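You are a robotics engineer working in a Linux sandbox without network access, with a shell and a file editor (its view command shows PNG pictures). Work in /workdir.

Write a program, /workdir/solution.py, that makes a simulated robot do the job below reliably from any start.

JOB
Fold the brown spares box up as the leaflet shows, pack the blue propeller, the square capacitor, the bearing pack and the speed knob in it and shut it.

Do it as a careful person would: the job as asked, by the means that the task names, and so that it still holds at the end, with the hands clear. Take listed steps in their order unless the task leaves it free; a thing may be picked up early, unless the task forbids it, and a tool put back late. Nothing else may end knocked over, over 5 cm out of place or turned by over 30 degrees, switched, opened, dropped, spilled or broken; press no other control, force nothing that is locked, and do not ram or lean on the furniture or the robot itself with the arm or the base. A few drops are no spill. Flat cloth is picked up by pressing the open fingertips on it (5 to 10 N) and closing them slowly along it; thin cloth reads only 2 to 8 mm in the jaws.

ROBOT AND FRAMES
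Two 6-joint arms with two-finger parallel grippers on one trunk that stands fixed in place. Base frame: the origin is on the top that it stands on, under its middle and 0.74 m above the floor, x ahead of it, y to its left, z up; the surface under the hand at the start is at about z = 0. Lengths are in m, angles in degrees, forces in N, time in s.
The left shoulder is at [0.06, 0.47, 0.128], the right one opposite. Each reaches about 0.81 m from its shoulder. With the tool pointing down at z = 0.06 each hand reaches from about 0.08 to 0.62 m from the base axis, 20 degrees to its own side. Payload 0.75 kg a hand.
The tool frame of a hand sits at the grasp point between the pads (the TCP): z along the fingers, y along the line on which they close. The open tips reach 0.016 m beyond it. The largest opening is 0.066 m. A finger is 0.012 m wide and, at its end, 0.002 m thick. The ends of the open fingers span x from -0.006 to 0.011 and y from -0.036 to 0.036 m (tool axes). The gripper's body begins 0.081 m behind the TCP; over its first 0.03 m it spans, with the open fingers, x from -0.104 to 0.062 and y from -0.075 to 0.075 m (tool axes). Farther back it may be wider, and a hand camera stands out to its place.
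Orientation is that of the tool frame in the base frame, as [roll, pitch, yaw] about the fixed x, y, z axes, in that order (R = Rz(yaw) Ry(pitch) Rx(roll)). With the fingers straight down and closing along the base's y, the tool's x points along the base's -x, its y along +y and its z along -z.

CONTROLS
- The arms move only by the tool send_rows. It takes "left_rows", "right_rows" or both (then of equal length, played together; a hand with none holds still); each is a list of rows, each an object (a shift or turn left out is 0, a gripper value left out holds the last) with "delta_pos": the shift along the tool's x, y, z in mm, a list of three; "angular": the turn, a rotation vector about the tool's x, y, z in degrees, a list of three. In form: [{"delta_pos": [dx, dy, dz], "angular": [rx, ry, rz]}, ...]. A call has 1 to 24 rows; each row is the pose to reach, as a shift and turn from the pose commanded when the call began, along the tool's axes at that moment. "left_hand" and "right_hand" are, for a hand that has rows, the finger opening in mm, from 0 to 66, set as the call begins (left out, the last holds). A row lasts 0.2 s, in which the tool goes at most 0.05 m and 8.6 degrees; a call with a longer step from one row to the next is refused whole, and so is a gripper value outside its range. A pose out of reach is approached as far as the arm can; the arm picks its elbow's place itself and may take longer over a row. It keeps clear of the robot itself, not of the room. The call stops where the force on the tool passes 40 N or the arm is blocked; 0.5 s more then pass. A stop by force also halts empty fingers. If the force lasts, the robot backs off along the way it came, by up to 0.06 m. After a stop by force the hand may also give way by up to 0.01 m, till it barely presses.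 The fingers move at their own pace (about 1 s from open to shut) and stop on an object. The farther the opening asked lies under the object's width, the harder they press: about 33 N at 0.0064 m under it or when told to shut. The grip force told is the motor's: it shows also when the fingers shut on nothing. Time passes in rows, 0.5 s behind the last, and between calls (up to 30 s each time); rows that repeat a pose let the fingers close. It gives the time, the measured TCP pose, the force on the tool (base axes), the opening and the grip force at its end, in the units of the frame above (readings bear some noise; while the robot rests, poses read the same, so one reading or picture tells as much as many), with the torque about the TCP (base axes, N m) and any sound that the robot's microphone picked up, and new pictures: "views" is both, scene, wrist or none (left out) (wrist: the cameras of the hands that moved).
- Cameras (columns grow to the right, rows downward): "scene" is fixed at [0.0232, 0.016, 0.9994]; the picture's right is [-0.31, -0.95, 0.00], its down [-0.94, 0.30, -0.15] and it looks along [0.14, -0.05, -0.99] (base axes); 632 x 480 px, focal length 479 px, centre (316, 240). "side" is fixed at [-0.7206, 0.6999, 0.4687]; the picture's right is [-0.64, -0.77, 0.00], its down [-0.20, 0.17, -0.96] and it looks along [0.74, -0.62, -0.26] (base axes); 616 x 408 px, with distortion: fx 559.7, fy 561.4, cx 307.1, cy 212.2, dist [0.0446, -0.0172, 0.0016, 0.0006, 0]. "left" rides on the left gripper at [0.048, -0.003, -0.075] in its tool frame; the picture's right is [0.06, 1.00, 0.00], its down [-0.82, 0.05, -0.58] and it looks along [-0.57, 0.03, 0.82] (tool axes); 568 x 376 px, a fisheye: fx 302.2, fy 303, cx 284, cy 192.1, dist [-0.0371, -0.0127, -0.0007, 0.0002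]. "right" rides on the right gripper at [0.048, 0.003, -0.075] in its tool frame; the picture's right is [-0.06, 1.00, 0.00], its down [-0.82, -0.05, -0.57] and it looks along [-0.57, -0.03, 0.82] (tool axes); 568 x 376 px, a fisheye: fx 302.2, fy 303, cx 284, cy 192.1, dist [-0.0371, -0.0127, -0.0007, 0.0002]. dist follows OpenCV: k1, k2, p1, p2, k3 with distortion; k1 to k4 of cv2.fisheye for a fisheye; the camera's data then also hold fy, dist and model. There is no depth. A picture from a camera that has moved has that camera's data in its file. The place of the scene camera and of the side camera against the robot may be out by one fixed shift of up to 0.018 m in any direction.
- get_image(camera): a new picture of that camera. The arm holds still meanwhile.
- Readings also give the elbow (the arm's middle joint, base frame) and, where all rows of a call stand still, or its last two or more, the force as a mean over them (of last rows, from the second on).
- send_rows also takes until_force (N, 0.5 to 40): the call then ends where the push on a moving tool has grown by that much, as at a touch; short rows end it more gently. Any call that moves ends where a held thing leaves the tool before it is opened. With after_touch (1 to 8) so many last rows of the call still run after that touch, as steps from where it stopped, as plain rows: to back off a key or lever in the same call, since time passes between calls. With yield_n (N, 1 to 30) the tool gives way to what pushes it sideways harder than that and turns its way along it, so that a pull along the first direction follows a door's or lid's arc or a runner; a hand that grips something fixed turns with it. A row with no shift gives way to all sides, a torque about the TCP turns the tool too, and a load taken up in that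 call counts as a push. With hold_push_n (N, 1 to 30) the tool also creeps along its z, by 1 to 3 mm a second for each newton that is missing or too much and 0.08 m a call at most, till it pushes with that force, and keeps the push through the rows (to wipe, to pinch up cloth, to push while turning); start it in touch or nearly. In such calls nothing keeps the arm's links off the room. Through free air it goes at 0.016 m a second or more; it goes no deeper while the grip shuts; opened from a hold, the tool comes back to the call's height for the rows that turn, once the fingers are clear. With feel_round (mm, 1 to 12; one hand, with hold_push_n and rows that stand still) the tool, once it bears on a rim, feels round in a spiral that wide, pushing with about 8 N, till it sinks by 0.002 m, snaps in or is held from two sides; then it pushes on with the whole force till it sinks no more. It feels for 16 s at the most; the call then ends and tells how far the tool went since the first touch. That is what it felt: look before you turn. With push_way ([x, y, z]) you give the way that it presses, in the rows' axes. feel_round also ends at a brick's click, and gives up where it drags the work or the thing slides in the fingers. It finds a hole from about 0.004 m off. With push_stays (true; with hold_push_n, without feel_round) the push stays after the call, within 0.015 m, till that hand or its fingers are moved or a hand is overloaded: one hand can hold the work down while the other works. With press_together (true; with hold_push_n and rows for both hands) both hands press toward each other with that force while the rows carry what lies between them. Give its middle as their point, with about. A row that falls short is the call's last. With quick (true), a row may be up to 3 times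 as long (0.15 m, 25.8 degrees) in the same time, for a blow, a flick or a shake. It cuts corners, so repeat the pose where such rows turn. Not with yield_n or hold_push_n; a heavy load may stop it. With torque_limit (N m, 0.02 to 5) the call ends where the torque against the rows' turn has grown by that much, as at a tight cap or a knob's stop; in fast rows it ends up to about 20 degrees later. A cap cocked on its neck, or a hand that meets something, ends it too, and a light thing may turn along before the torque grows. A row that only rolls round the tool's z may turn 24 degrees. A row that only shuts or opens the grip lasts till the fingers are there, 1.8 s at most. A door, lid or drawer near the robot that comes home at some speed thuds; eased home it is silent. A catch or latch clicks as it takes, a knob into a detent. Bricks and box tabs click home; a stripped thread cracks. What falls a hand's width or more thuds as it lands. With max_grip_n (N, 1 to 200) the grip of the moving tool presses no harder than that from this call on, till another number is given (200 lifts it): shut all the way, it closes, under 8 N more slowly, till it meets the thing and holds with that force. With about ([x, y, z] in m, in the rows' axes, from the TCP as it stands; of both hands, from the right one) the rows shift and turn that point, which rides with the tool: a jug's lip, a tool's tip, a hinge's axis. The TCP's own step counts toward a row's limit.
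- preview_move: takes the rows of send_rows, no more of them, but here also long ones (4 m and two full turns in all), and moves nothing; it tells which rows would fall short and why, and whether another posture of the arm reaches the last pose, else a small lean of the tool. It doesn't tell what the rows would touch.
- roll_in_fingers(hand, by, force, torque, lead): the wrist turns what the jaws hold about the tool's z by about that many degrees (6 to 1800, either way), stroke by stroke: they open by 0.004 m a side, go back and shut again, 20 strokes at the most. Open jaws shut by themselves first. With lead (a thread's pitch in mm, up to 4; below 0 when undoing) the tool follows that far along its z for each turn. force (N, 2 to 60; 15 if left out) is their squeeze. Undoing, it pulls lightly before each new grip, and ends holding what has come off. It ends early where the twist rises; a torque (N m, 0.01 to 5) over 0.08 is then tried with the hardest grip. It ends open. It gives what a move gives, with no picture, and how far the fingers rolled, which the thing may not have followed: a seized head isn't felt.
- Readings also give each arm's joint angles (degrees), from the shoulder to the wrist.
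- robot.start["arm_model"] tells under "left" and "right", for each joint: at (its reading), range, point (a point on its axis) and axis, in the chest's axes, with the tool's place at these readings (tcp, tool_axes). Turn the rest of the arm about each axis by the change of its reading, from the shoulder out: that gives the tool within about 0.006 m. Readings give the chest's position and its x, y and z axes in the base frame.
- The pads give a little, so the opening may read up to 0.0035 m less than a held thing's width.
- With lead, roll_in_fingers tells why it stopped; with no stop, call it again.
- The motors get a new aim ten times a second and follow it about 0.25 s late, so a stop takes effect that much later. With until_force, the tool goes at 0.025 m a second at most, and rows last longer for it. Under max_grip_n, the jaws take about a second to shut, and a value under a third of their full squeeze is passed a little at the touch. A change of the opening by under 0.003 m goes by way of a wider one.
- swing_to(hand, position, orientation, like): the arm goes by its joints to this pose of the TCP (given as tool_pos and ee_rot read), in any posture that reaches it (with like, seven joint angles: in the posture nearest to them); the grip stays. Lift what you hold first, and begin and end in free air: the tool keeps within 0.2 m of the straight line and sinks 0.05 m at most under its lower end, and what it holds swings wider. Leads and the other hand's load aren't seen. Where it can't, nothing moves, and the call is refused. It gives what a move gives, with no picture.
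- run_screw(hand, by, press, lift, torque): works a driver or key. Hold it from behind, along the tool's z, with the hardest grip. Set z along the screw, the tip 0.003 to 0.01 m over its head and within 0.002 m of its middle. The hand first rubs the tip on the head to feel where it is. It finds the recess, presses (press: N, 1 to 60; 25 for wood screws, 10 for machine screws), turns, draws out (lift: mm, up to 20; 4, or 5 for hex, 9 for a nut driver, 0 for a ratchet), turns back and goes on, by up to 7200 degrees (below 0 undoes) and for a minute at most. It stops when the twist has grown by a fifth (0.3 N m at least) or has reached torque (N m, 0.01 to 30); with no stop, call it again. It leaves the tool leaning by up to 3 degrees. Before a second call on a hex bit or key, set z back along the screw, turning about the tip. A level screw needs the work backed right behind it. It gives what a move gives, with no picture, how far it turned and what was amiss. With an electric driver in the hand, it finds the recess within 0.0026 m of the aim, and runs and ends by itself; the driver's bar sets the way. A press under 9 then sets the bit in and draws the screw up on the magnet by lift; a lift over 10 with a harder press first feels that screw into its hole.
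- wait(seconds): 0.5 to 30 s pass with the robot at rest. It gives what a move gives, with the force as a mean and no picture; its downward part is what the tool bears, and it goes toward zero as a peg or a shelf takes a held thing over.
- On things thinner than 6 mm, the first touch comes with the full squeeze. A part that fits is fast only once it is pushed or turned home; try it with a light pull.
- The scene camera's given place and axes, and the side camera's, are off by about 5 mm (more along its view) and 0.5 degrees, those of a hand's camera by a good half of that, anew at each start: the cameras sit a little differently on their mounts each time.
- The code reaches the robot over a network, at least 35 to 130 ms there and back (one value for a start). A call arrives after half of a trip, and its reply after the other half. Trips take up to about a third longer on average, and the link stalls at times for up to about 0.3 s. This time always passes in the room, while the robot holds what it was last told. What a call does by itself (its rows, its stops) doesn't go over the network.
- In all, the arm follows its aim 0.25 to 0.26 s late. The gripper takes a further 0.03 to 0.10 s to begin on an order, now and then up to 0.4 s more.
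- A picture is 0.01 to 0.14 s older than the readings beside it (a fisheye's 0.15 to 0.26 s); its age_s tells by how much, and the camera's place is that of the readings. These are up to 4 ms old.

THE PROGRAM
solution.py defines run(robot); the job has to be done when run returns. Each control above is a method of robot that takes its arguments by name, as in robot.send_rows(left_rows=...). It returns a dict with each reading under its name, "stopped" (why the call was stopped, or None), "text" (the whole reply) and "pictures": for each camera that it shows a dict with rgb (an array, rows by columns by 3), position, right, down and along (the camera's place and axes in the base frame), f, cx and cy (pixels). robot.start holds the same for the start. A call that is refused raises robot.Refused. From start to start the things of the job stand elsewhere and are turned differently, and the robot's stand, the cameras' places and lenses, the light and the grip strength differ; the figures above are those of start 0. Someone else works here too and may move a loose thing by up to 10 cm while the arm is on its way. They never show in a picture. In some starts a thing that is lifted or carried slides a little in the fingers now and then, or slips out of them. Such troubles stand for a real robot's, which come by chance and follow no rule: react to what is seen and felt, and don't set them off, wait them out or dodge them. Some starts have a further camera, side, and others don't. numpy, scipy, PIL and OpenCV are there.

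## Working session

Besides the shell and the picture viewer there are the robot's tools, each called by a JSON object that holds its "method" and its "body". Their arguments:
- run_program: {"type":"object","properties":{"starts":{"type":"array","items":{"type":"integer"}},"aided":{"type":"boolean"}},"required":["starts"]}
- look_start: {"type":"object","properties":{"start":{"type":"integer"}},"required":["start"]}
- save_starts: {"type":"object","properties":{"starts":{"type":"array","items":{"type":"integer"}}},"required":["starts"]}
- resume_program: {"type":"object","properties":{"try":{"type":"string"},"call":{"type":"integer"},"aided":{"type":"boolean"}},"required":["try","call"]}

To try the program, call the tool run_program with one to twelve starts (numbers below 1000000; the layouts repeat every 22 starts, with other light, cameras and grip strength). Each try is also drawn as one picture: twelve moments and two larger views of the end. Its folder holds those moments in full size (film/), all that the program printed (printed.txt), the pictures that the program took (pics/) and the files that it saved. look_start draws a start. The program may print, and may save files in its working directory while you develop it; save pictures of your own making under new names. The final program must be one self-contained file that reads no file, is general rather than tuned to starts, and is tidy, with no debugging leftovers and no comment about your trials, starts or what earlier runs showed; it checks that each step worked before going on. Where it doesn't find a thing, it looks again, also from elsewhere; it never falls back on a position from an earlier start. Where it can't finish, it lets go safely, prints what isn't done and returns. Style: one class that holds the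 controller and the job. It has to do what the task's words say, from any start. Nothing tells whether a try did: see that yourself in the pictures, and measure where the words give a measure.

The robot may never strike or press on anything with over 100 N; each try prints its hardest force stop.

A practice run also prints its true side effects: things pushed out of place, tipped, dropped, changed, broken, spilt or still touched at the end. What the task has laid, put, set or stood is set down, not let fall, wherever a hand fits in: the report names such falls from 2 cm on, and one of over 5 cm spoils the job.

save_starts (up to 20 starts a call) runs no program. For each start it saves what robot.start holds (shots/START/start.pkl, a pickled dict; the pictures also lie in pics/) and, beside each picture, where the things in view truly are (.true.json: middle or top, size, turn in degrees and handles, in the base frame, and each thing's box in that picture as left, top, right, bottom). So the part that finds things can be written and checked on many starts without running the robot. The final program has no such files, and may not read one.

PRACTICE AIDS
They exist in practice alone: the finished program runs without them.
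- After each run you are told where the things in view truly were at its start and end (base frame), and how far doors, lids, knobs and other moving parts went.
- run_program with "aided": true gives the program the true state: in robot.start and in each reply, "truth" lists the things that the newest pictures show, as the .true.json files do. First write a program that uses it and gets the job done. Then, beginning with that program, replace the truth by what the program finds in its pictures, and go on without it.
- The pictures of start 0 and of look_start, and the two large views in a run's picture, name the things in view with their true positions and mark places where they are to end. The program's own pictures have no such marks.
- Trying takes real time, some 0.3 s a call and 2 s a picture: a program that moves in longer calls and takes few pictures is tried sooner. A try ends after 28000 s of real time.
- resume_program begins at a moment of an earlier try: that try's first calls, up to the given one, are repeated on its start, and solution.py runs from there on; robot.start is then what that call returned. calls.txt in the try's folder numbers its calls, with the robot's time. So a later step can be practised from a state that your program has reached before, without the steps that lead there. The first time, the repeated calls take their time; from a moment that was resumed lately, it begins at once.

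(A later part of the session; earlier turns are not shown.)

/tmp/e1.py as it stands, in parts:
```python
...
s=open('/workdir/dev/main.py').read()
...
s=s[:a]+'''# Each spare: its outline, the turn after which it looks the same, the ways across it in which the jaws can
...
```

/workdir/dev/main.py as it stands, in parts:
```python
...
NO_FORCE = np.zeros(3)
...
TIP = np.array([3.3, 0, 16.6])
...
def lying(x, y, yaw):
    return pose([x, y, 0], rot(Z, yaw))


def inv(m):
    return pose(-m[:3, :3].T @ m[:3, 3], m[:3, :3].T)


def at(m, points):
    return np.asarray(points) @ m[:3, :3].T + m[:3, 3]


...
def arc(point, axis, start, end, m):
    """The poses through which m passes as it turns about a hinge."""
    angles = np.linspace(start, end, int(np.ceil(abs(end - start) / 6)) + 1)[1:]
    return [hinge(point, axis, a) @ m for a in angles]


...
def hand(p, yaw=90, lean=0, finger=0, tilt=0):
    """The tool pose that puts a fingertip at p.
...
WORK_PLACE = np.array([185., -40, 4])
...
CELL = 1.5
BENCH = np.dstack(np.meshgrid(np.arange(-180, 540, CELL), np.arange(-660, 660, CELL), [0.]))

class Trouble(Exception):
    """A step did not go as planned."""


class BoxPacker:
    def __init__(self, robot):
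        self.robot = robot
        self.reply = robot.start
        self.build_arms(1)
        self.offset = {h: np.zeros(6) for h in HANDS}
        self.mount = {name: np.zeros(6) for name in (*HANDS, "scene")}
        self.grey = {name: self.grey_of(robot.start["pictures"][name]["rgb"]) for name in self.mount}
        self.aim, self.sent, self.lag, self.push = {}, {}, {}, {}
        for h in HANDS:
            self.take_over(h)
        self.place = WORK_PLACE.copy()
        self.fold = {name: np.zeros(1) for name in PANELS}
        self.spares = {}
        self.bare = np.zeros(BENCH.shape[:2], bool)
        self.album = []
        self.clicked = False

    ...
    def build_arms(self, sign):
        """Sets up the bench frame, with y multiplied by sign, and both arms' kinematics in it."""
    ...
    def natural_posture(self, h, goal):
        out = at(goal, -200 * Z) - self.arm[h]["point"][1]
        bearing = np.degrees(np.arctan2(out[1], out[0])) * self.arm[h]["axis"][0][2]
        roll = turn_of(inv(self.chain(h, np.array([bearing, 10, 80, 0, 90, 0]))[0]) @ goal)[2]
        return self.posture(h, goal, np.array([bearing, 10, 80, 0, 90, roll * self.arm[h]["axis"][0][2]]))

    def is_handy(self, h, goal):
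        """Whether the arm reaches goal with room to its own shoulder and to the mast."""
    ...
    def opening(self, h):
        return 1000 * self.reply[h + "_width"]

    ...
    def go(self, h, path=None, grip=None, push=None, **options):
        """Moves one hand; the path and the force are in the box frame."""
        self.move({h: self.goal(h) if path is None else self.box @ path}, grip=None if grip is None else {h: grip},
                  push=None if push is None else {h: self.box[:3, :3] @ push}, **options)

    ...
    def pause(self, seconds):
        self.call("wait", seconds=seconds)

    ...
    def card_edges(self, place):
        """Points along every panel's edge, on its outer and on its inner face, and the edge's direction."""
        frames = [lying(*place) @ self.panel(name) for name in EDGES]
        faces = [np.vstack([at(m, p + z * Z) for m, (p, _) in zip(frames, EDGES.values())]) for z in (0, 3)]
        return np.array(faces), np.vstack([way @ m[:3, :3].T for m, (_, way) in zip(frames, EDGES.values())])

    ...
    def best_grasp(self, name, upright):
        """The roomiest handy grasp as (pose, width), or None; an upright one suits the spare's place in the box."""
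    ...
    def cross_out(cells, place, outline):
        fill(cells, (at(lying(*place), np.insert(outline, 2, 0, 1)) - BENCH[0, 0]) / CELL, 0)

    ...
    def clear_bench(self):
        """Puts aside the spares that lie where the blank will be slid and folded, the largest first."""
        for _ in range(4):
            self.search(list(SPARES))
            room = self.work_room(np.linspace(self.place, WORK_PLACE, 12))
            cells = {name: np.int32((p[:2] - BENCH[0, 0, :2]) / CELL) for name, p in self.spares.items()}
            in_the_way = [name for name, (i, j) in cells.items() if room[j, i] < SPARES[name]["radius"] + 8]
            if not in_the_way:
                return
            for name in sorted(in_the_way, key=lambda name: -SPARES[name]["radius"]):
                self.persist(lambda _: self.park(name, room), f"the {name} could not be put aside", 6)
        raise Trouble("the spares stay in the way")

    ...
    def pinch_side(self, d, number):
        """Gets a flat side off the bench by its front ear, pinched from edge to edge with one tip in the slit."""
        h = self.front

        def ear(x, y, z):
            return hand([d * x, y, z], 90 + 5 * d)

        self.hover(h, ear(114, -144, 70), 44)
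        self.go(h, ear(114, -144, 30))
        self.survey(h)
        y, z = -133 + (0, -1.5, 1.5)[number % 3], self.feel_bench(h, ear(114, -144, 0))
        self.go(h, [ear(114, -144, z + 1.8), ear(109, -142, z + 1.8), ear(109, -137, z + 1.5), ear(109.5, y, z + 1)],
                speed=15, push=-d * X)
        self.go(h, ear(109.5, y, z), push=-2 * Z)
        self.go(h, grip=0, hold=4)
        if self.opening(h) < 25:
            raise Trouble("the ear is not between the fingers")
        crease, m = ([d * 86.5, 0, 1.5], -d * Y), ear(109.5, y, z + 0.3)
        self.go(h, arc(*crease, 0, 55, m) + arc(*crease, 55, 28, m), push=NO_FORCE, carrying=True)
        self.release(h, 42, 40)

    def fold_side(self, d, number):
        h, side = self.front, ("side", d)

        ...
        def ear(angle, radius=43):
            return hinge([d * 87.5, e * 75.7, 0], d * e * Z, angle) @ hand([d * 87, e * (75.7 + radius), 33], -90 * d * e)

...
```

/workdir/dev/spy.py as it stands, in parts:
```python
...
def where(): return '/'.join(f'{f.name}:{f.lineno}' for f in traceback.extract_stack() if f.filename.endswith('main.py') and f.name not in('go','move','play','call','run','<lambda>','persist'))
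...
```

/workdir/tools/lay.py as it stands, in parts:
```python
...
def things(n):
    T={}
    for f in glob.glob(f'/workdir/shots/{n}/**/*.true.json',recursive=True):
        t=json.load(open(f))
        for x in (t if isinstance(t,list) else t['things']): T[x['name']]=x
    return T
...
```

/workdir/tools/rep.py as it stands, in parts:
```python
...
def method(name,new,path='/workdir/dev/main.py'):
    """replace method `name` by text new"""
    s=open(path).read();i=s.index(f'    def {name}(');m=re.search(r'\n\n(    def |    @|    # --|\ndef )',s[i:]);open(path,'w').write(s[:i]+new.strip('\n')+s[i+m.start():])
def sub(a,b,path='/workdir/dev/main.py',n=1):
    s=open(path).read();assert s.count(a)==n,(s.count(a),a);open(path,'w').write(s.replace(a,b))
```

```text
truly, at the end (base frame, m): brown spares box middle [0.183, 0.034, 0.002], turned 180.0 degrees; blue propeller middle [0.151, 0.033, 0.013], turned 113.0 degrees; brown spares box inside top [0.183, 0.032, 0.003], turned 180.0 degrees; square capacitor middle [0.236, 0.056, 0.012], turned 1.0 degrees; bearing pack middle [0.233, 0.008, 0.012], turned -2.0 degrees; speed knob middle [0.185, 0.079, 0.012], turned 121.0 degrees; marker pen middle [0.53, 0.4, 0.009], turned -78.0 degrees; brown spares box wall top middle [0.183, 0.11, 0.05], turned to 90.8 degrees (shut 90.0, open 0.0); leaflet middle [0.461, -0.124, 0.133], turned -97.0 degrees; brown spares box left front ear middle [0.241, 0.11, 0.026], turned to 89.6 degrees (shut 90.0, open 0.0); brown spares box front wall middle [0.183, 0.113, 0.026], turned to 89.4 degrees (shut 90.0, open 0.0); brown spares box inner wall middle [0.183, 0.106, 0.026], turned to 88.4 degrees (shut 90.0, open 0.0); brown spares box lid flap middle [0.183, 0.102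, 0.023], turned to 84.9 degrees (shut 90.0, open 0.0); brown spares box right front ear middle [0.126, 0.11, 0.026], turned to 89.6 degrees (shut 90.0, open 0.0); desk calendar middle [0.61, 0.26, 0.065], turned -98.0 degrees; brown spares box left back ear middle [0.242, -0.041, 0.026], turned to 91.3 degrees (shut 90.0, open 0.0)
truly, parts that move: brown spares box left front ear turns from 90 (shut) to 0 (open) degrees: -0 at the start, -10.7 to 158.9 on the way, 89.6 at the end; brown spares box wall top turns from 90 (shut) to 0 (open) degrees: -0 at the start, -0.2 to 98.9 on the way, 90.8 at the end; brown spares box inner wall turns from 90 (shut) to 0 (open) degrees: 0 at the start, 0 to 110.8 on the way, 88.4 at the end; brown spares box front wall turns from 90 (shut) to 0 (open) degrees: -0 at the start, -0.1 to 90.8 on the way, 89.4 at the end; brown spares box left side turns from 90 (shut) to 0 (open) degrees: 0 at the start, 0 to 139.7 on the way, 89.7 at the end; brown spares box right front ear turns from 90 (shut) to 0 (open) degrees: -0 at the start, -11.8 to 158.8 on the way, 89.6 at the end; brown spares box right side turns from 90 (shut) to 0 (open) degrees: 0 at the start, 0 to 140.2 on the way, 89.7 at the end; brown spares box left back ear turns from 90 (shut) to 0 (open) degrees: 0 at the start, -10.7 to 156.4 on the way, 91.3 at the end

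start 130: the program ran to its end; ended at 1551 s after 1015 calls; force stops 0; side effects: none; picture: runs/082_start130/film.png
truly, at the start (base frame, m): brown spares box middle [0.185, -0.105, 0.002], turned -177.0 degrees; blue propeller middle [0.222, 0.179, 0.01], turned -109.0 degrees; brown spares box inside top [0.185, -0.107, 0.003], turned -177.0 degrees; square capacitor middle [0.105, 0.199, 0.009], turned -108.0 degrees; bearing pack middle [0.047, 0.314, 0.009], turned 74.0 degrees; speed knob middle [0.389, 0.176, 0.009], turned 27.0 degrees; brown spares box left lid wing middle [0.295, -0.305, 0.002], turned to 0.0 degrees (shut 90.0, open 0.0); brown spares box lid flap middle [0.198, -0.399, 0.002], turned to 0.0 degrees (shut 90.0, open 0.0); brown spares box lid middle [0.194, -0.306, 0.002], turned to 0.0 degrees (shut 90.0, open 0.0); brown spares box left back ear middle [0.3, -0.203, 0.002], turned to 0.0 degrees (shut 90.0, open 0.0); brown spares box back wall middle [0.19, -0.208, 0.002], turned to -0.0 degrees (shut 90.0, open 0.0); brown spares box right lid wing middle [0.094, -0.313, 0.002], turned to 0.0 degrees (shut 90.0, open 0.0); leaflet middle [0.489, -0.1, 0.133], turned -79.0 degrees; marker pen middle [0.53, 0.35, 0.009], turned -78.0 degrees; brown spares box inner wall middle [0.178, 0.053, 0.002], turned to 0.0 degrees (shut 90.0, open 0.0); brown spares box left side middle [0.296, -0.1, 0.002], turned to 0.0 degrees (shut 90.0, open 0.0)
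truly, at the end (base frame, m): brown spares box middle [0.179, 0.033, 0.002], turned 178.0 degrees; blue propeller middle [0.148, 0.029, 0.013], turned -6.0 degrees; brown spares box inside top [0.179, 0.031, 0.003], turned 178.0 degrees; square capacitor middle [0.235, 0.054, 0.012], turned -3.0 degrees; bearing pack middle [0.229, 0.005, 0.012], turned 178.0 degrees; speed knob middle [0.181, 0.076, 0.012], turned 24.0 degrees; marker pen middle [0.53, 0.35, 0.009], turned -78.0 degrees; brown spares box wall top middle [0.181, 0.109, 0.05], turned to 90.1 degrees (shut 90.0, open 0.0); brown spares box left front ear middle [0.238, 0.107, 0.026], turned to 89.6 degrees (shut 90.0, open 0.0); brown spares box front wall middle [0.181, 0.112, 0.026], turned to 89.4 degrees (shut 90.0, open 0.0); brown spares box inner wall middle [0.181, 0.105, 0.026], turned to 89.1 degrees (shut 90.0, open 0.0); brown spares box lid flap middle [0.181, 0.1, 0.024], turned to 85.4 degrees (shut 90.0, open 0.0); brown spares box right front ear middle [0.124, 0.11, 0.026], turned to 89.6 degrees (shut 90.0, open 0.0); leaflet middle [0.489, -0.1, 0.133], turned -79.0 degrees; brown spares box left back ear middle [0.236, -0.044, 0.026], turned to 91.7 degrees (shut 90.0, open 0.0); brown spares box back wall middle [0.177, -0.047, 0.026], turned to 87.9 degrees (shut 90.0, open 0.0)
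truly, parts that move: brown spares box left lid wing turns from 90 (shut) to 0 (open) degrees: 0 at the start, -1 to 152.3 on the way, 90.3 at the end; brown spares box lid flap turns from 90 (shut) to 0 (open) degrees: 0 at the start, -16 to 127.2 on the way, 85.4 at the end; brown spares box lid turns from 90 (shut) to 0 (open) degrees: 0 at the start, -2.2 to 94.4 on the way, 94.4 at the end; brown spares box left back ear turns from 90 (shut) to 0 (open) degrees: 0 at the start, -9.9 to 157.1 on the way, 91.7 at the end; brown spares box back wall turns from 90 (shut) to 0 (open) degrees: -0 at the start, -0.3 to 90.7 on the way, 87.9 at the end; brown spares box right lid wing turns from 90 (shut) to 0 (open) degrees: 0 at the start, 0 to 151.7 on the way, 90 at the end; brown spares box inner wall turns from 90 (shut) to 0 (open) degrees: 0 at the start, 0 to 110.8 on the way, 89.1 at the end; brown spares box left side turns from 90 (shut) to 0 (open) degrees: 0 at the start, 0 to 139.3 on the way, 89.7 at the end
Trying again, because stopped in row 7 (left hand): the held thing left the tool; the commanded pose is now the measured one.
Trying again, because stopped in row 8 (left hand): the held thing left the tool; the commanded pose is now the measured one.
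Trying again, because stopped in row 5 (left hand): the held thing left the tool; the commanded pose is now the measured one.
Trying again, because stopped in row 6 (left hand): the held thing left the tool; the commanded pose is now the measured one.

start 131: the program ran to its end; ended at 1436 s after 899 calls; force stops 0; side effects: none; picture: runs/082_start131/film.png
truly, at the start (base frame, m): brown spares box middle [0.194, -0.021, 0.002], turned -19.0 degrees; blue propeller middle [0.012, -0.221, 0.01], turned 125.0 degrees; brown spares box inside top [0.194, -0.019, 0.003], turned -19.0 degrees; square capacitor middle [0.244, -0.341, 0.009], turned -175.0 degrees; bearing pack middle [0.167, -0.274, 0.009], turned -5.0 degrees; speed knob middle [0.104, -0.336, 0.009], turned -83.0 degrees; brown spares box right side middle [0.298, -0.057, 0.002], turned to 0.0 degrees (shut 90.0, open 0.0); brown spares box right back ear middle [0.331, 0.041, 0.002], turned to 0.0 degrees (shut 90.0, open 0.0); brown spares box back wall middle [0.227, 0.077, 0.002], turned to -0.0 degrees (shut 90.0, open 0.0); brown spares box right front ear middle [0.264, -0.156, 0.002], turned to -0.0 degrees (shut 90.0, open 0.0); brown spares box front wall middle [0.16, -0.119, 0.002], turned to -0.0 degrees (shut 90.0, open 0.0); brown spares box right lid wing middle [0.354, 0.14, 0.002], turned to 0.0 degrees (shut 90.0, open 0.0); brown spares box lid middle [0.258, 0.17, 0.002], turned to 0.0 degrees (shut 90.0, open 0.0); brown spares box wall top middle [0.152, -0.145, 0.002], turned to -0.0 degrees (shut 90.0, open 0.0); brown spares box left side middle [0.089, 0.015, 0.002], turned to 0.0 degrees (shut 90.0, open 0.0); brown spares box left back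 ear middle [0.122, 0.112, 0.002], turned to 0.0 degrees (shut 90.0, open 0.0)
truly, at the end (base frame, m): brown spares box middle [0.179, -0.028, 0.002], turned 2.0 degrees; blue propeller middle [0.148, -0.02, 0.013], turned 121.0 degrees; brown spares box inside top [0.179, -0.026, 0.003], turned 2.0 degrees; square capacitor middle [0.234, -0.048, 0.012], turned -178.0 degrees; bearing pack middle [0.225, 0.002, 0.012], turned -176.0 degrees; speed knob middle [0.18, -0.071, 0.012], turned -81.0 degrees; brown spares box wall top middle [0.181, -0.104, 0.05], turned to 90.8 degrees (shut 90.0, open 0.0); brown spares box right front ear middle [0.239, -0.102, 0.026], turned to 89.6 degrees (shut 90.0, open 0.0); brown spares box front wall middle [0.181, -0.107, 0.026], turned to 89.4 degrees (shut 90.0, open 0.0); brown spares box inner wall middle [0.181, -0.1, 0.026], turned to 88.4 degrees (shut 90.0, open 0.0); brown spares box lid flap middle [0.181, -0.095, 0.023], turned to 84.7 degrees (shut 90.0, open 0.0); brown spares box left front ear middle [0.124, -0.106, 0.026], turned to 89.6 degrees (shut 90.0, open 0.0); brown spares box right back ear middle [0.236, 0.05, 0.026], turned to 89.4 degrees (shut 90.0, open 0.0); brown spares box back wall middle [0.176, 0.052, 0.026], turned to 87.5 degrees (shut 90.0, open 0.0)
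truly, parts that move: brown spares box right side turns from 90 (shut) to 0 (open) degrees: 0 at the start, 0 to 139.7 on the way, 89.7 at the end; brown spares box right back ear turns from 90 (shut) to 0 (open) degrees: 0 at the start, -10.8 to 157.3 on the way, 89.4 at the end; brown spares box back wall turns from 90 (shut) to 0 (open) degrees: -0 at the start, -0.6 to 90.7 on the way, 87.5 at the end; brown spares box right front ear turns from 90 (shut) to 0 (open) degrees: -0 at the start, -10.8 to 159.5 on the way, 89.6 at the end; brown spares box front wall turns from 90 (shut) to 0 (open) degrees: -0 at the start, -0.1 to 90.6 on the way, 89.4 at the end; brown spares box right lid wing turns from 90 (shut) to 0 (open) degrees: 0 at the start, 0 to 153.5 on the way, 90.9 at the end; brown spares box lid turns from 90 (shut) to 0 (open) degrees: 0 at the start, -1.6 to 95 on the way, 95 at the end; brown spares box wall top turns from 90 (shut) to 0 (open) degrees: -0 at the start, -0.3 to 98.6 on the way, 90.8 at the end
Trying again, because the square capacitor has moved.
```

```bash
cd /workdir; tools/fin 082; for r in 126 130; do echo "== $r"; ls runs/082_start$r/pics | grep png | sed 's/.png//' | sort -n | tr '\n' ' ' | sed 's/_left/L/g;s/_right/R/g;s/_scene/s/g' | cut -c1-620; echo; done; cat tools/lay.py | head -40; cat tools/off.py; cat tools/m; cat tools/o
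```

```text
== 126
000L 000R 000s 000_side 008s 014s 018R 022R 025R 029R 033R 039L 043L 047L 050L 057R 061R 064R 068R 072R 076R 079R 097R 101R 118R 122R 139R 142R 160R 163R 167R 170R 173R 178R 179s 199s 203R 204s 210s 213R 217R 220R 223R 226R 230R 233R 240L 243L 246L 249L 253L 256L 264R 265s 274R 275s 295R 296s 305R 306s 326R 327s 336R 337s 357R 358s 367R 368s 390R 391s 395R 396s 406R 407s 426R 427s 436R 437s 456R 457s 466R 467s 486R 487s 496R 497s 519R 520s 524R 525s 545R 546s 550R 551s 572R 573s 577R 578s 601R 602s 616R 617s 631R 632s 668R 669s 676R 677s 696L 697s 705R 706s 726L 727s 734L 735s 740R 741s 751R 752s 777L 778s 783R 7

== 130
000L 000R 000s 000_side 008s 014s 018L 021L 025L 028L 032L 038R 042R 046R 049R 056L 060L 063L 067L 070L 074L 078L 081L 085L 088L 092L 110L 113L 131L 135L 138L 142L 145L 148L 152L 155L 159L 163L 164s 184s 188L 189s 207s 211L 212s 218s 221L 224L 228L 231L 234L 237L 244R 247R 250R 254R 257R 260R 268L 269s 278L 279s 299L 300s 309L 310s 330L 331s 340L 341s 363L 364s 368L 369s 379L 380s 399L 400s 409L 410s 429L 430s 439L 440s 462L 463s 467L 468s 488L 489s 493L 494s 515L 516s 520L 521s 544L 545s 559L 560s 574L 575s 610L 611s 618L 619s 638R 639s 647L 648s 668R 669s 676R 677s 682L 683s 693L 694s 719R 720s 725L 726s 730L 7

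import json,glob,sys,numpy as np,cv2
sys.path.insert(0,'/workdir/dev')
from core import *
from flat import OUT
def things(n):
    T={}
    for f in glob.glob(f'/workdir/shots/{n}/**/*.true.json',recursive=True):
        t=json.load(open(f))
        for x in (t if isinstance(t,list) else t['things']): T[x['name']]=x
    return T
if __name__=='__main__':
    ims=[]
    for n in range(22):
        T=things(n);im=np.full((230,380,3),255,np.uint8);b=T.get('brown spares box')
        if b is None: print(n,'nobox');continue
        m=1 if np.cos(np.radians(b['yaw']))>0 else -1
        px=lambda p:np.int32(np.c_[210+m*p[:,1]*.3,170-p[:,0]*.3])
        O=np.c_[OUT*1000,0*OUT[:,0]]
        cv2.fillPoly(im,[px(at(pose(np.array(b['centre'])*1000,rot(Z,b['yaw'])),O))],(120,170,210))
        cv2.polylines(im,[px(at(pose([190,-25*m,0],rot(Z,90-90*m)),O))],True,(0,0,255))
        for c,r in(((0,0),40),((60,470),110),((60,-470),110)): cv2.circle(im,tuple(map(int,px(np.array([c]))[0])),int(r*.3),(90,90,90),1)
        for k,t in T.items():
            if 'box' in k or 'size' not in t: continue
            s=np.array(t['size'])*500;q=at(pose(np.array(t['centre'])*1000,rot(Z,t.get('yaw',0))),np.array([[1,1,0],[1,-1,0],[-1,-1,0],[-1,1,0]])*s)
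            col={'blue propeller':(255,100,0),'square capacitor':(0,0,0),'bearing pack':(0,160,0),'speed knob':(200,0,200)}.get(k)
            cv2.polylines(im,[px(q)],True,col or (150,150,150),2)
            if col is None and k!='leaflet': cv2.putText(im,k[:8],tuple(map(int,px(q).mean(0))),0,.35,(0,0,0))
        cv2.putText(im,f"{n} {'B' if m>0 else 'A'}",(3,14),0,.5,(0,0,255));cv2.rectangle(im,(0,0),(379,229),(0,0,0));ims.append((m,im))
    ims=[i for m,i in sorted(ims,key=lambda a:a[0])];ims+=[ims[0]*0]*(24-len(ims))
    cv2.imwrite('/workdir/view/a.png',np.vstack([np.hstack(ims[i:i+4]) for i in range(0,24,4)]))
# offline helpers on a run's pics.pkl
import sys,pickle,glob,os;sys.path[:0]=['/workdir/dev']
from spy import *
import dbg
class Off(BoxPacker):
    def __init__(s,run):
        s.dir=sorted(glob.glob(f'/workdir/runs/{run}*'))[-1];d=pickle.load(open(s.dir+'/pics.pkl','rb'));s.__dict__.update(d);s.bare=np.zeros(BENCH.shape[:2],bool)
    def view(s,p):
        v=dict(p,rgb=cv2.imdecode(p['jpg'],1));return s.develop(v)
    def at_n(s,n): return next(p for p in s.pics if p['n']>=n)
    def truth(s,p):
        B=s.mirror@dbg.truebox(p['truth']);y=B[:3,1];sg=int(s.mirror[1,1]);N={'FW':'front','WT':'rim','IW':'inner','BW':'back','LID':'lid','FL':'flap'}
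        for c,d in(('R',sg),('L',-sg)): N.update({c+'S':('side',d),c+'W':('wing',d),c+'FE':('ear',d,-1),c+'BE':('ear',d,1)})
        return np.array([B[0,3],B[1,3],np.degrees(np.arctan2(-y[0],y[1]))]),{N[k]:t['now'] for k,t in p['truth'].items() if k in N}
    def draw(s,v,sc=2):
        im=cv2.resize(v['rgb'][...,::-1],None,fx=sc,fy=sc,interpolation=cv2.INTER_CUBIC);P=lambda p:tuple(int(round((x+.5)*sc-.5)) for x in np.clip(p,-9999,9999))
        F=s.card_edges(v['place'])[0]
        for p in s.pixels(v,F).reshape(-1,2): cv2.circle(im,P(p),0,(255,255,0),1)
        face,index,found,normal=s.find_edges(v,4);m=((found-s.pixels(v,F[face,index]))*normal).sum(1)
        for p,e in zip(found,m): cv2.circle(im,P(p),2,(0,255,0) if abs(e)<2.5 else (0,0,255),-1)
        return im
#!/bin/bash
echo "import sys;sys.path.insert(0,'/workdir/dev')
from spy import *
run=make($1)" > /workdir/solution.py
#!/bin/bash
d=$(ls -d /workdir/runs/* | tail -1); n=$(basename $d | cut -d_ -f1)
for r in /workdir/runs/${n}_*; do echo "== $(basename $r)"; tail -n ${1:-200} $r/out.txt; done; date +%T
```

View /workdir/view/a.png

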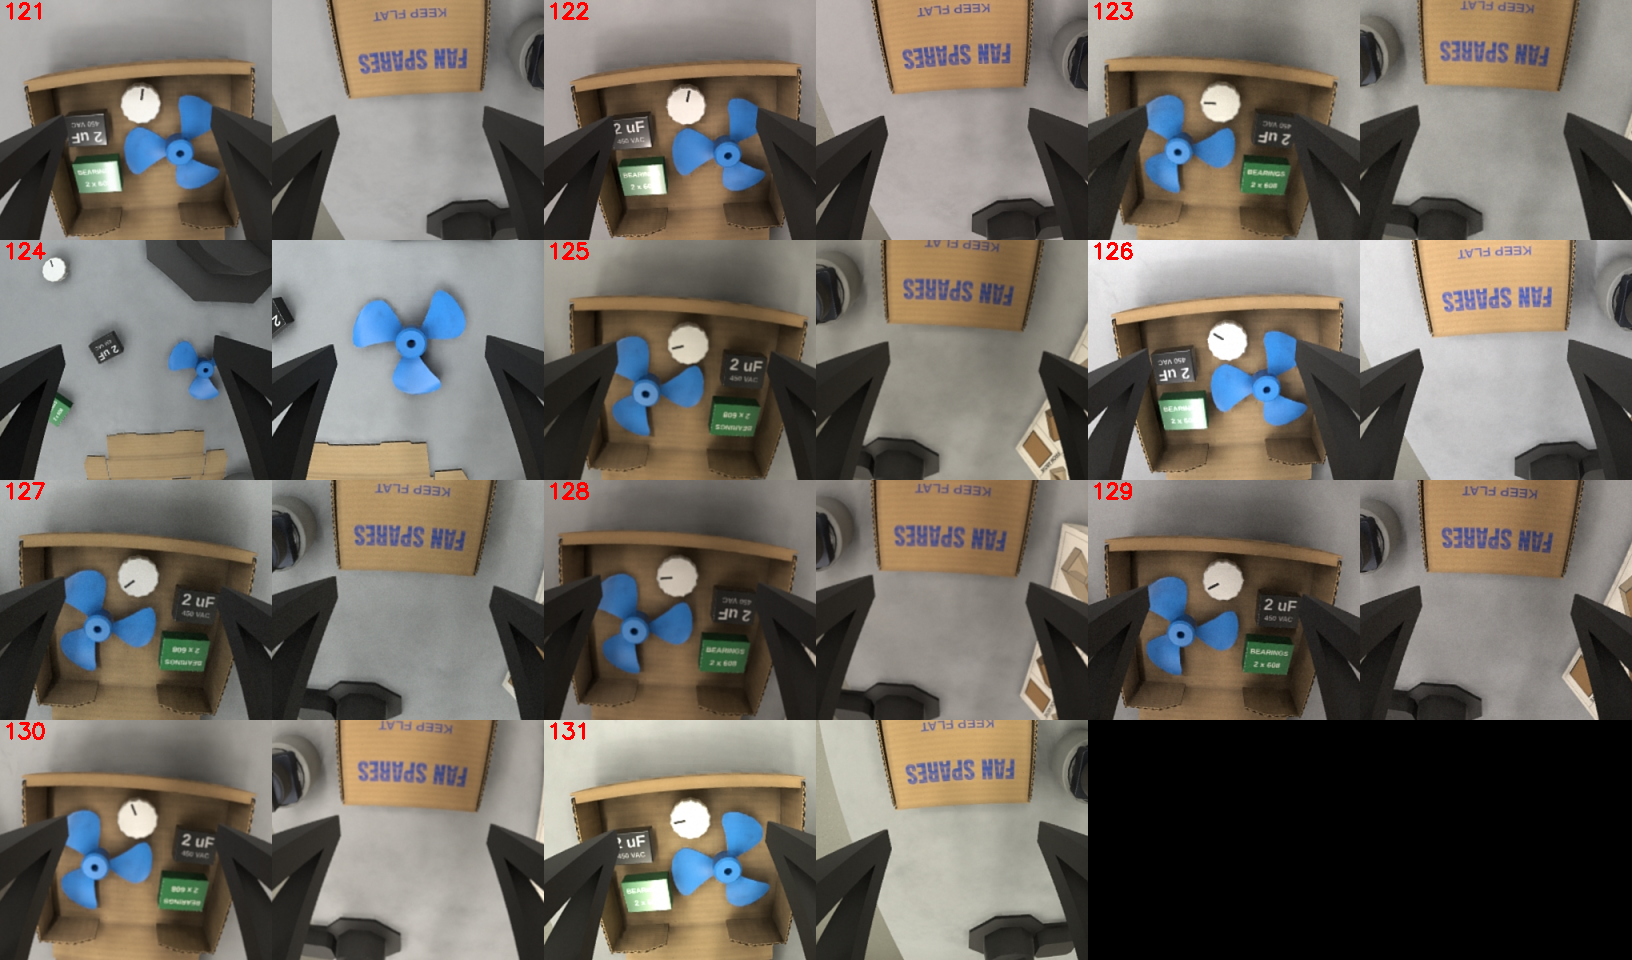

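View /workdir/runs/082_start124/film.png

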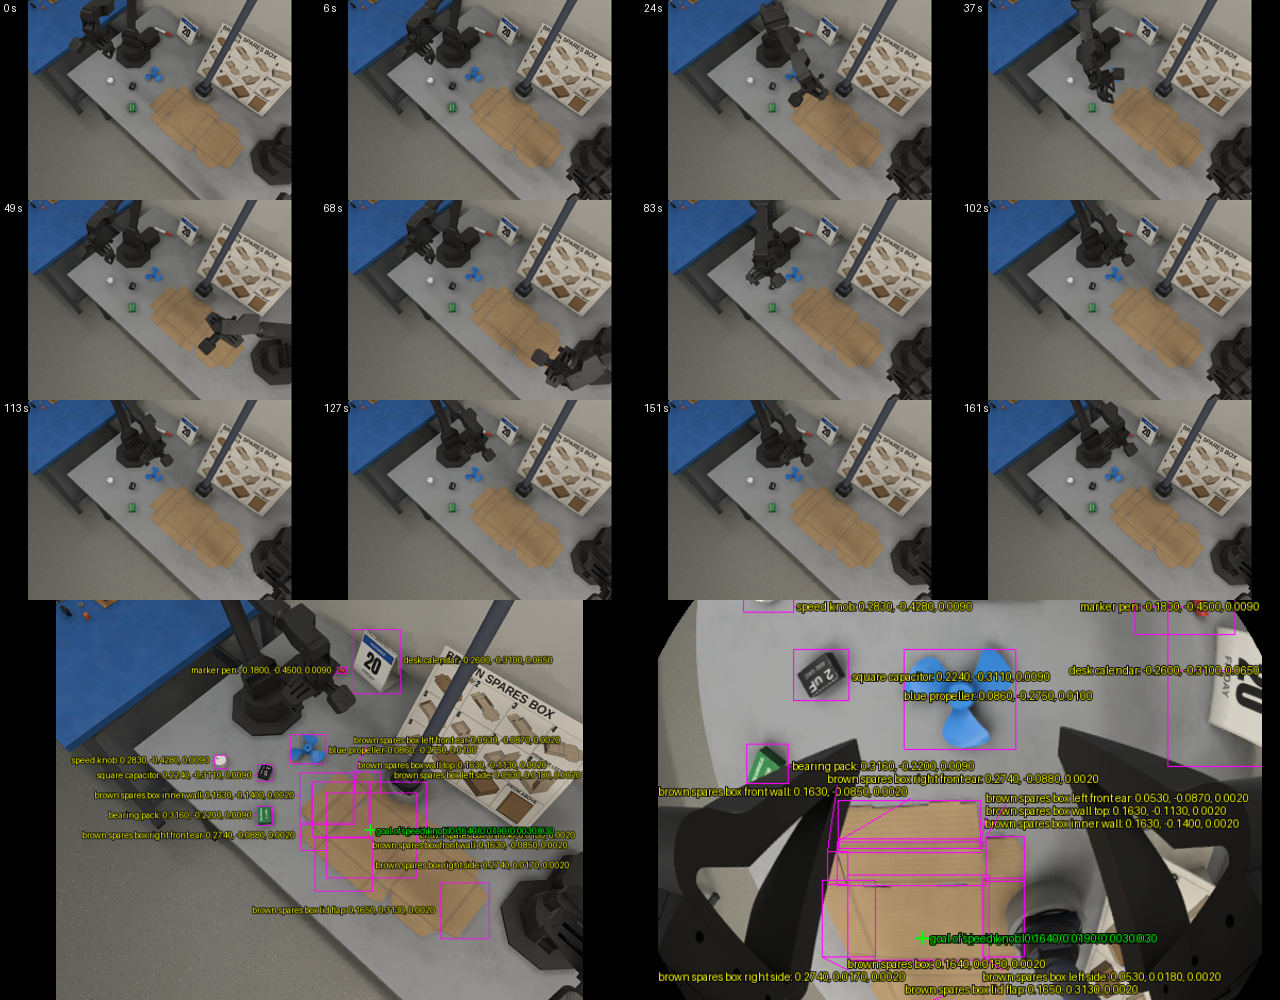

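```bash
cd /workdir && cat tools/rep.py && cat > /tmp/e3.py <<'EOF'
from rep import *
method('park','''    def free_spot(self, name, room, ignored=()):
        """A bare spot for a spare that is easy to reach and clear of the room and of other spares; or None."""
        x, y, radius = BENCH[..., 0], BENCH[..., 1], SPARES[name]["radius"]
        covered = [distance_to(place) < SPARES[spare]["radius"] + 10 for spare, place in self.spares.items()]
        bare = cv2.morphologyEx(np.uint8(np.any([self.bare, *covered], 0)), cv2.MORPH_CLOSE, np.ones((5, 5), np.uint8))
        for other in self.spares.keys() - {name, *ignored}:
            self.cross_out(bare, self.spares[other], SPARES[other]["outline"])
        gap = np.minimum(cv2.distanceTransform(bare, cv2.DIST_L2, 5) * CELL, room - 8) - radius
        allowed = ((gap > 5) & (distance_to(self.arm[self.front]["point"][0]) > 200)
                   & (x > 60) & (x < self.bench_end - 35) & (y > -515))
        merit = np.where(allowed, np.minimum(gap, 15) - distance_to(self.spares[name]) / 50, -np.inf)
        return BENCH.reshape(-1, 3)[merit.argmax()] if allowed.any() else None

    def next_move(self, name, room):
        """The spare to move, and where to, so as to get this one out of the room: itself, or one that blocks it."""
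        others = [other for other in SPARES if other != name]
        for blockers in (group for size in range(len(SPARES)) for group in itertools.combinations(others, size)):
            spot = self.free_spot(name, room, blockers)
            if spot is not None:
                wider = np.minimum(room, distance_to(spot) - SPARES[name]["radius"])
                moves = [*((other, self.free_spot(other, wider)) for other in blockers), (name, spot)]
                if all(to is not None for _, to in moves):
                    return moves[0]
        raise Trouble(f"there is no room to put the {name} aside")

    def park(self, wanted, room):
        """Puts a spare aside, or else one that blocks it; tells whether it was the wanted one."""
        name, _ = self.next_move(wanted, room)
        self.locate(name)
        still, spot = self.next_move(wanted, room)
        if still != name:
            return False
        grasp = self.best_grasp(name, upright=False)
        if grasp is None:
            raise Trouble(f"the {name} is out of reach")
        held = inv(lying(*self.spares[name])) @ grasp[0]
        places = [np.array([*spot[:2], self.spares[name][2] + turn]) for turn in (0, -30, 30, -60, 60, -90, 90, -135, 135)]
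        place = next((p for p in places if self.is_handy(self.front, lying(*p) @ held)), None)
        if place is None:
            raise Trouble(f"the spot for the {name} is out of reach")
        self.pick(name, grasp)
        self.carry(name, [lying(*place) @ held])
        self.spares[name] = place
        return name == wanted
''')
sub('''class Trouble(Exception):''','''def distance_to(point):
    return np.linalg.norm(BENCH[..., :2] - point[:2], axis=2)


class Trouble(Exception):''')
sub('''        self.album = []
''','''        self.bench_end = self.card_edges(WORK_PLACE)[0][..., 0].max()
        self.album = []
''')
sub('''            self.search(list(SPARES))
''','''            self.search(list(SPARES))
            self.bench_end = max(self.bench_end, self.card_edges(self.place)[0][..., 0].max(),
                                 *(place[0] + 15 for place in self.spares.values()))
''')
sub('f"the {name} could not be put aside", 6)','f"the {name} could not be put aside", 8)')
EOF
tools/py /tmp/e3.py
cat > tools/mc.py <<'EOF'
# Monte-Carlo of the parking planner: python3 tools/mc.py seed0 seed1
import sys,pickle,itertools;sys.path[:0]=['/workdir/tools','/workdir/dev']
from lay import things
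from main import *
import main
cv2.setNumThreads(1)
class R:
    class Refused(Exception): pass
    def __init__(s,n): s.start=pickle.load(open(f'/workdir/shots/{n}/start.pkl','rb'))
class M(BoxPacker):
    def setup(s,n,rng,shake):
        T=things(n);s.rng=rng;s.moves=[];s.nudge=shake
        def true(k):
            t=T.get(k) or dict(centre=[.3,-.3*s.mirror[1,1]],yaw=0);M=s.mirror@lying(t['centre'][0]*1000,t['centre'][1]*1000,t['yaw']);return np.array([M[0,3],M[1,3],np.degrees(np.arctan2(-M[0,1],M[1,1]))])
        if abs(true('brown spares box')[2])>90: s.build_arms(-1)
        d=np.r_[rng.uniform(-20,20,2),0]*shake
        s.place=true('brown spares box')+d;s.t={k:true(k)+d for k in SPARES}
        s.aim[s.front]=s.natural_posture(s.front,hand([200,-250,150],90,-10))
    def shove(s,k):
        for _ in range(50):
            a=s.rng.uniform(0,6.3);p=s.t[k]+[*s.rng.uniform(40,100)*np.array([np.cos(a),np.sin(a)]),s.rng.uniform(-30,30)]
            if all(np.linalg.norm((p-q)[:2])>SPARES[k]['radius']+SPARES[o]['radius']+10 for o,q in s.t.items() if o!=k) and np.hypot(p[0]-60,p[1]+470)>140+SPARES[k]['radius'] and np.hypot(*p[:2])>90+SPARES[k]['radius']: s.t[k]=p;return
    def see(s,k): s.spares[k]=s.t[k]+s.rng.normal(0,1.5,3)
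    def search(s,names):
        for k in names: s.see(k)
        s.bare[:]=(distance_to([60,-470])>110)&(BENCH[...,0]<400)&(BENCH[...,1]>-560)&np.all([distance_to(p)>SPARES[k]['radius']+5 for k,p in s.t.items()],0)
    def locate(s,k):
        s.see(k)
    def pick(s,k,g):
        if s.nudge and s.rng.random()<.3: s.nudge=0;s.shove(k);raise Trouble('moved')
    def carry(s,k,path):
        s.t[k][:2]=at(path[-1],TIP)[:2]+s.rng.normal(0,2,2);s.moves.append(k.split()[1][0])
main.print=lambda *a:None
def one(a):
    n,seed=a;s=M(R(n));s.setup(n,np.random.default_rng([n,seed]),seed>0)
    try: s.clear_bench();return ''.join(s.moves) or '-'
    except Trouble as t: return f"FAIL({t};{''.join(s.moves)};{s.place.round()};{[v[:2].round().tolist() for v in s.t.values()]})"
if __name__=='__main__':
    from multiprocessing import Pool
    seeds=range(*map(int,sys.argv[1:3]))
    with Pool() as P:
        for n in range(22): print(n,*P.map(one,[(n,k) for k in seeds]),flush=True)
EOF
nproc; time OMP_NUM_THREADS=1 OPENBLAS_NUM_THREADS=1 timeout 560 python3 tools/mc.py 0 12
```

```text
import re
def method(name,new,path='/workdir/dev/main.py'):
    """replace method `name` by text new"""
    s=open(path).read();i=s.index(f'    def {name}(');m=re.search(r'\n\n(    def |    @|    # --|\ndef )',s[i:]);open(path,'w').write(s[:i]+new.strip('\n')+s[i+m.start():])
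def sub(a,b,path='/workdir/dev/main.py',n=1):
    s=open(path).read();assert s.count(a)==n,(s.count(a),a);open(path,'w').write(s.replace(a,b))
2multiprocessing.pool.RemoteTraceback: 
"""
Traceback (most recent call last):
  File "/workdir/dev/main.py", line 424, in persist
    if attempt(number):
       ~~~~~~~^^^^^^^^
  File "/workdir/dev/main.py", line 858, in <lambda>
    self.persist(lambda _: self.park(name, room), f"the {name} could not be put aside", 8)
                           ~~~~~~~~~^^^^^^^^^^^^
  File "/workdir/dev/main.py", line 841, in park
    self.pick(name, grasp)
    ~~~~~~~~~^^^^^^^^^^^^^
  File "/workdir/tools/mc.py", line 30, in pick
    if s.nudge and s.rng.random()<.3: s.nudge=0;s.shove(k);raise Trouble('moved')
                                                           ^^^^^^^^^^^^^^^^^^^^^^
main.Trouble: moved

During handling of the above exception, another exception occurred:

Traceback (most recent call last):
  File "/workdir/tools/mc.py", line 36, in one
    try: s.clear_bench();return ''.join(s.moves) or '-'
         ~~~~~~~~~~~~~^^
  File "/workdir/dev/main.py", line 858, in clear_bench
    self.persist(lambda _: self.park(name, room), f"the {name} could not be put aside", 8)
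    ~~~~~~~~~~~~^^^^^^^^^^^^^^^^^^^^^^^^^^^^^^^^^^^^^^^^^^^^^^^^^^^^^^^^^^^^^^^^^^^^^^^^^^
  File "/workdir/dev/main.py", line 429, in persist
    self.let_go(h)
    ~~~~~~~~~~~^^^
  File "/workdir/dev/main.py", line 418, in let_go
    motion()
    ~~~~~~^^
  File "/workdir/dev/main.py", line 414, in <lambda>
    for motion in (lambda: self.go(h, push=NO_FORCE, grip=self.opening(h) + 14, hold=3),
                           ~~~~~~~^^^^^^^^^^^^^^^^^^^^^^^^^^^^^^^^^^^^^^^^^^^^^^^^^^^^^
  File "/workdir/dev/main.py", line 381, in go
    self.move({h: self.goal(h) if path is None else self.box @ path}, grip=None if grip is None else {h: grip},
    ~~~~~~~~~^^^^^^^^^^^^^^^^^^^^^^^^^^^^^^^^^^^^^^^^^^^^^^^^^^^^^^^^^^^^^^^^^^^^^^^^^^^^^^^^^^^^^^^^^^^^^^^^^^
  File "/workdir/dev/main.py", line 349, in move
    self.play(rows, grip, carrying)
    ~~~~~~~~~^^^^^^^^^^^^^^^^^^^^^^
  File "/workdir/dev/main.py", line 359, in play
    self.call("send_rows", **arguments)
    ~~~~~~~~~^^^^^^^^^^^^^^^^^^^^^^^^^^
  File "/workdir/dev/main.py", line 306, in call
    self.reply = getattr(self.robot, control)(**arguments)
                 ~~~~~~~^^^^^^^^^^^^^^^^^^^^^
AttributeError: 'R' object has no attribute 'send_rows'
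"""

The above exception was the direct cause of the following exception:

Traceback (most recent call last):
  File "/workdir/tools/mc.py", line 42, in <module>
    for n in range(22): print(n,*P.map(one,[(n,k) for k in seeds]),flush=True)
                                 ~~~~~^^^^^^^^^^^^^^^^^^^^^^^^^^^^
AttributeError: 'R' object has no attribute 'send_rows'

real	0m5.945s
user	0m8.540s
sys	0m2.221s
```

```bash
cd /workdir && sed -i 's/^    def locate(s,k):/    def let_go(s,h): pass\n    def locate(s,k):/' tools/mc.py && time OMP_NUM_THREADS=1 OPENBLAS_NUM_THREADS=1 timeout 560 python3 tools/mc.py 0 14 2>&1 | tail -30
```

```text
0 ppck ppck ppck ppck ppck ppck ppck ppck ppck ppck ppck ppck ppck ppck
1 pck pck pck pck pck pck pck pck pck pck pck pck pck pck
2 pp pp pp p pp pp p pp p p p p p p
3 pc pc pc pc FAIL(the square capacitor could not be put aside;p;[172. 165.  20.];[[253.0, -330.0], [138.0, -8.0], [33.0, -242.0], [166.0, -311.0]]) pc pc pc pc pcp pc pc pc pc
4 ppck ppck ppck ppck ppck ppck ppck ppck ppck ppck ppck ppck ppck ppck
5 ppc ppc ppc ppc ppc ppc ppc ppc ppc ppc ppc ppc ppc ppc
6 ppc ppc ppc ppc ppc ppc ppc pcp ppc ppc ppc ppc ppc pc
7 pck pck pck pck pck pck pck pck pck pck pck pck pck pck
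8 ppck ppck ppck ppck ppc ppck ppck ppck ppck ppck ppck ppc ppck ppck
9 ppck ppck ppck ppck ppck ppck ppck ppck ppck ppck ppck ppck ppck ppck
10 pck pck pck pck pck pck pck pck pck pck pck pck pck pck
11 ppk ppk ppk ppk ppk pkp ppk ppk ppk ppk ppk ppk ppk ppk
12 c c c c c c pc c c c c ck pc c
13 pp pp pp pp pp pp pp pp pp pp pp pp pp pp
14 pp pp pp pp pp FAIL(the blue propeller could not be put aside;;[182.  -0.   0.];[[104.0, -293.0], [242.0, -329.0], [334.0, -238.0], [301.0, -446.0]]) pp pp pp pp pp FAIL(the blue propeller could not be put aside;;[178.   8.   0.];[[100.0, -285.0], [238.0, -321.0], [330.0, -230.0], [297.0, -438.0]]) pp pp
15 p p p p p p p p p p p p p p
16 ppck ppc ppck ppck ppc ppck ppc ppc ppck ppck ppc ppck ppc ppc
17 pp pp pp pp pp pp pp pp pp pp pp pp pp pp
18 pck pck pck pck pck pck pck pck pck pck pck pck pck pck
19 ppck ppck ppck ppck ppck ppck pk ppck pk pck pk ppck pk pk
20 pc pc pc pc pc pc pc pc pc pc pc pc pc pc
21 pp pp pp pp pp pp pp pp pp pp pp pp pp pp
real	3m2.438s
user	4m23.973s
sys	1m3.046s
```

```bash
cd /workdir && cat > /tmp/e4.py <<'EOF'
from rep import *
sub('''& (x > 60) & (x < self.bench_end - 35) & (y > -515))
        merit = np.where(allowed, np.minimum(gap, 15) - distance_to(self.spares[name]) / 50, -np.inf)''',
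'''& (x > 0) & (x < self.bench_end - 35) & (y > -515) & (y < -150))
        merit = np.where(allowed, np.minimum(gap, 15) - distance_to(self.spares[name]) / 50 - 8 * (x < 60), -np.inf)''')
EOF
tools/py /tmp/e4.py; sed -i "s/s.moves.append(k.split()\[1\]\[0\])/s.moves.append('PCBK'[list(SPARES).index(k)])/; s/for n in range(22): print/for n in map(int,sys.argv[3:]) if sys.argv[3:] else range(22): print/" tools/mc.py; time OMP_NUM_THREADS=1 OPENBLAS_NUM_THREADS=1 timeout 570 python3 tools/mc.py 0 90 3 14 2 4 11 12 16 21 2>&1 | python3 -c "
import sys,re,collections
for l in sys.stdin:
    F=re.findall(r'FAIL\(.*?\]\]\)',l);w=re.sub(r'FAIL\(.*?\]\]\)','F',l).split();print(w[0],dict(collections.Counter(w[1:])),*['\n   '+f for f in F[:4]],flush=True)"
```

```text
3 {'PC': 74, 'PCB': 1, 'PBC': 15}
14 {'PB': 90}
2 {'PB': 36, 'P': 54}
4 {'PBCK': 90}
11 {'PBK': 89, 'BKP': 1}
12 {'C': 67, 'PC': 18, 'CK': 3, 'PCK': 1, 'CP': 1}
16 {'PBCK': 64, 'PBC': 26}
21 {'PB': 90}
real	7m4.228s
user	10m40.524s
sys	2m48.738s
```

```bash
cd /workdir && cat > /tmp/e5.py <<'EOF'
from rep import *
sub('''        self.go(h, grip=0, hold=4)
        if self.opening(h) < 25:
            raise Trouble("the ear is not between the fingers")
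        crease, m = ([d * 86.5, 0, 1.5], -d * Y), ear(109.5, y, z + 0.3)
        self.go(h, arc(*crease, 0, 55, m) + arc(*crease, 55, 28, m), push=NO_FORCE, carrying=True)
''','''        self.go(h, grip=0, hold=4)
        crease, m = ([d * 86.5, 0, 1.5], -d * Y), ear(109.5, y, z + 0.3)
        for start, end in itertools.pairwise((0, 18, 28, 37, 44)):
            if self.opening(h) < 25:
                raise Trouble("the ear is not between the fingers")
            self.go(h, arc(*crease, start, end, m), push=NO_FORCE, carrying=True)
            self.pause(4)
        self.go(h, arc(*crease, 44, 27, m))
''')
EOF
tools/py /tmp/e5.py; tools/m "0,3"
```

```text
(no output)
```

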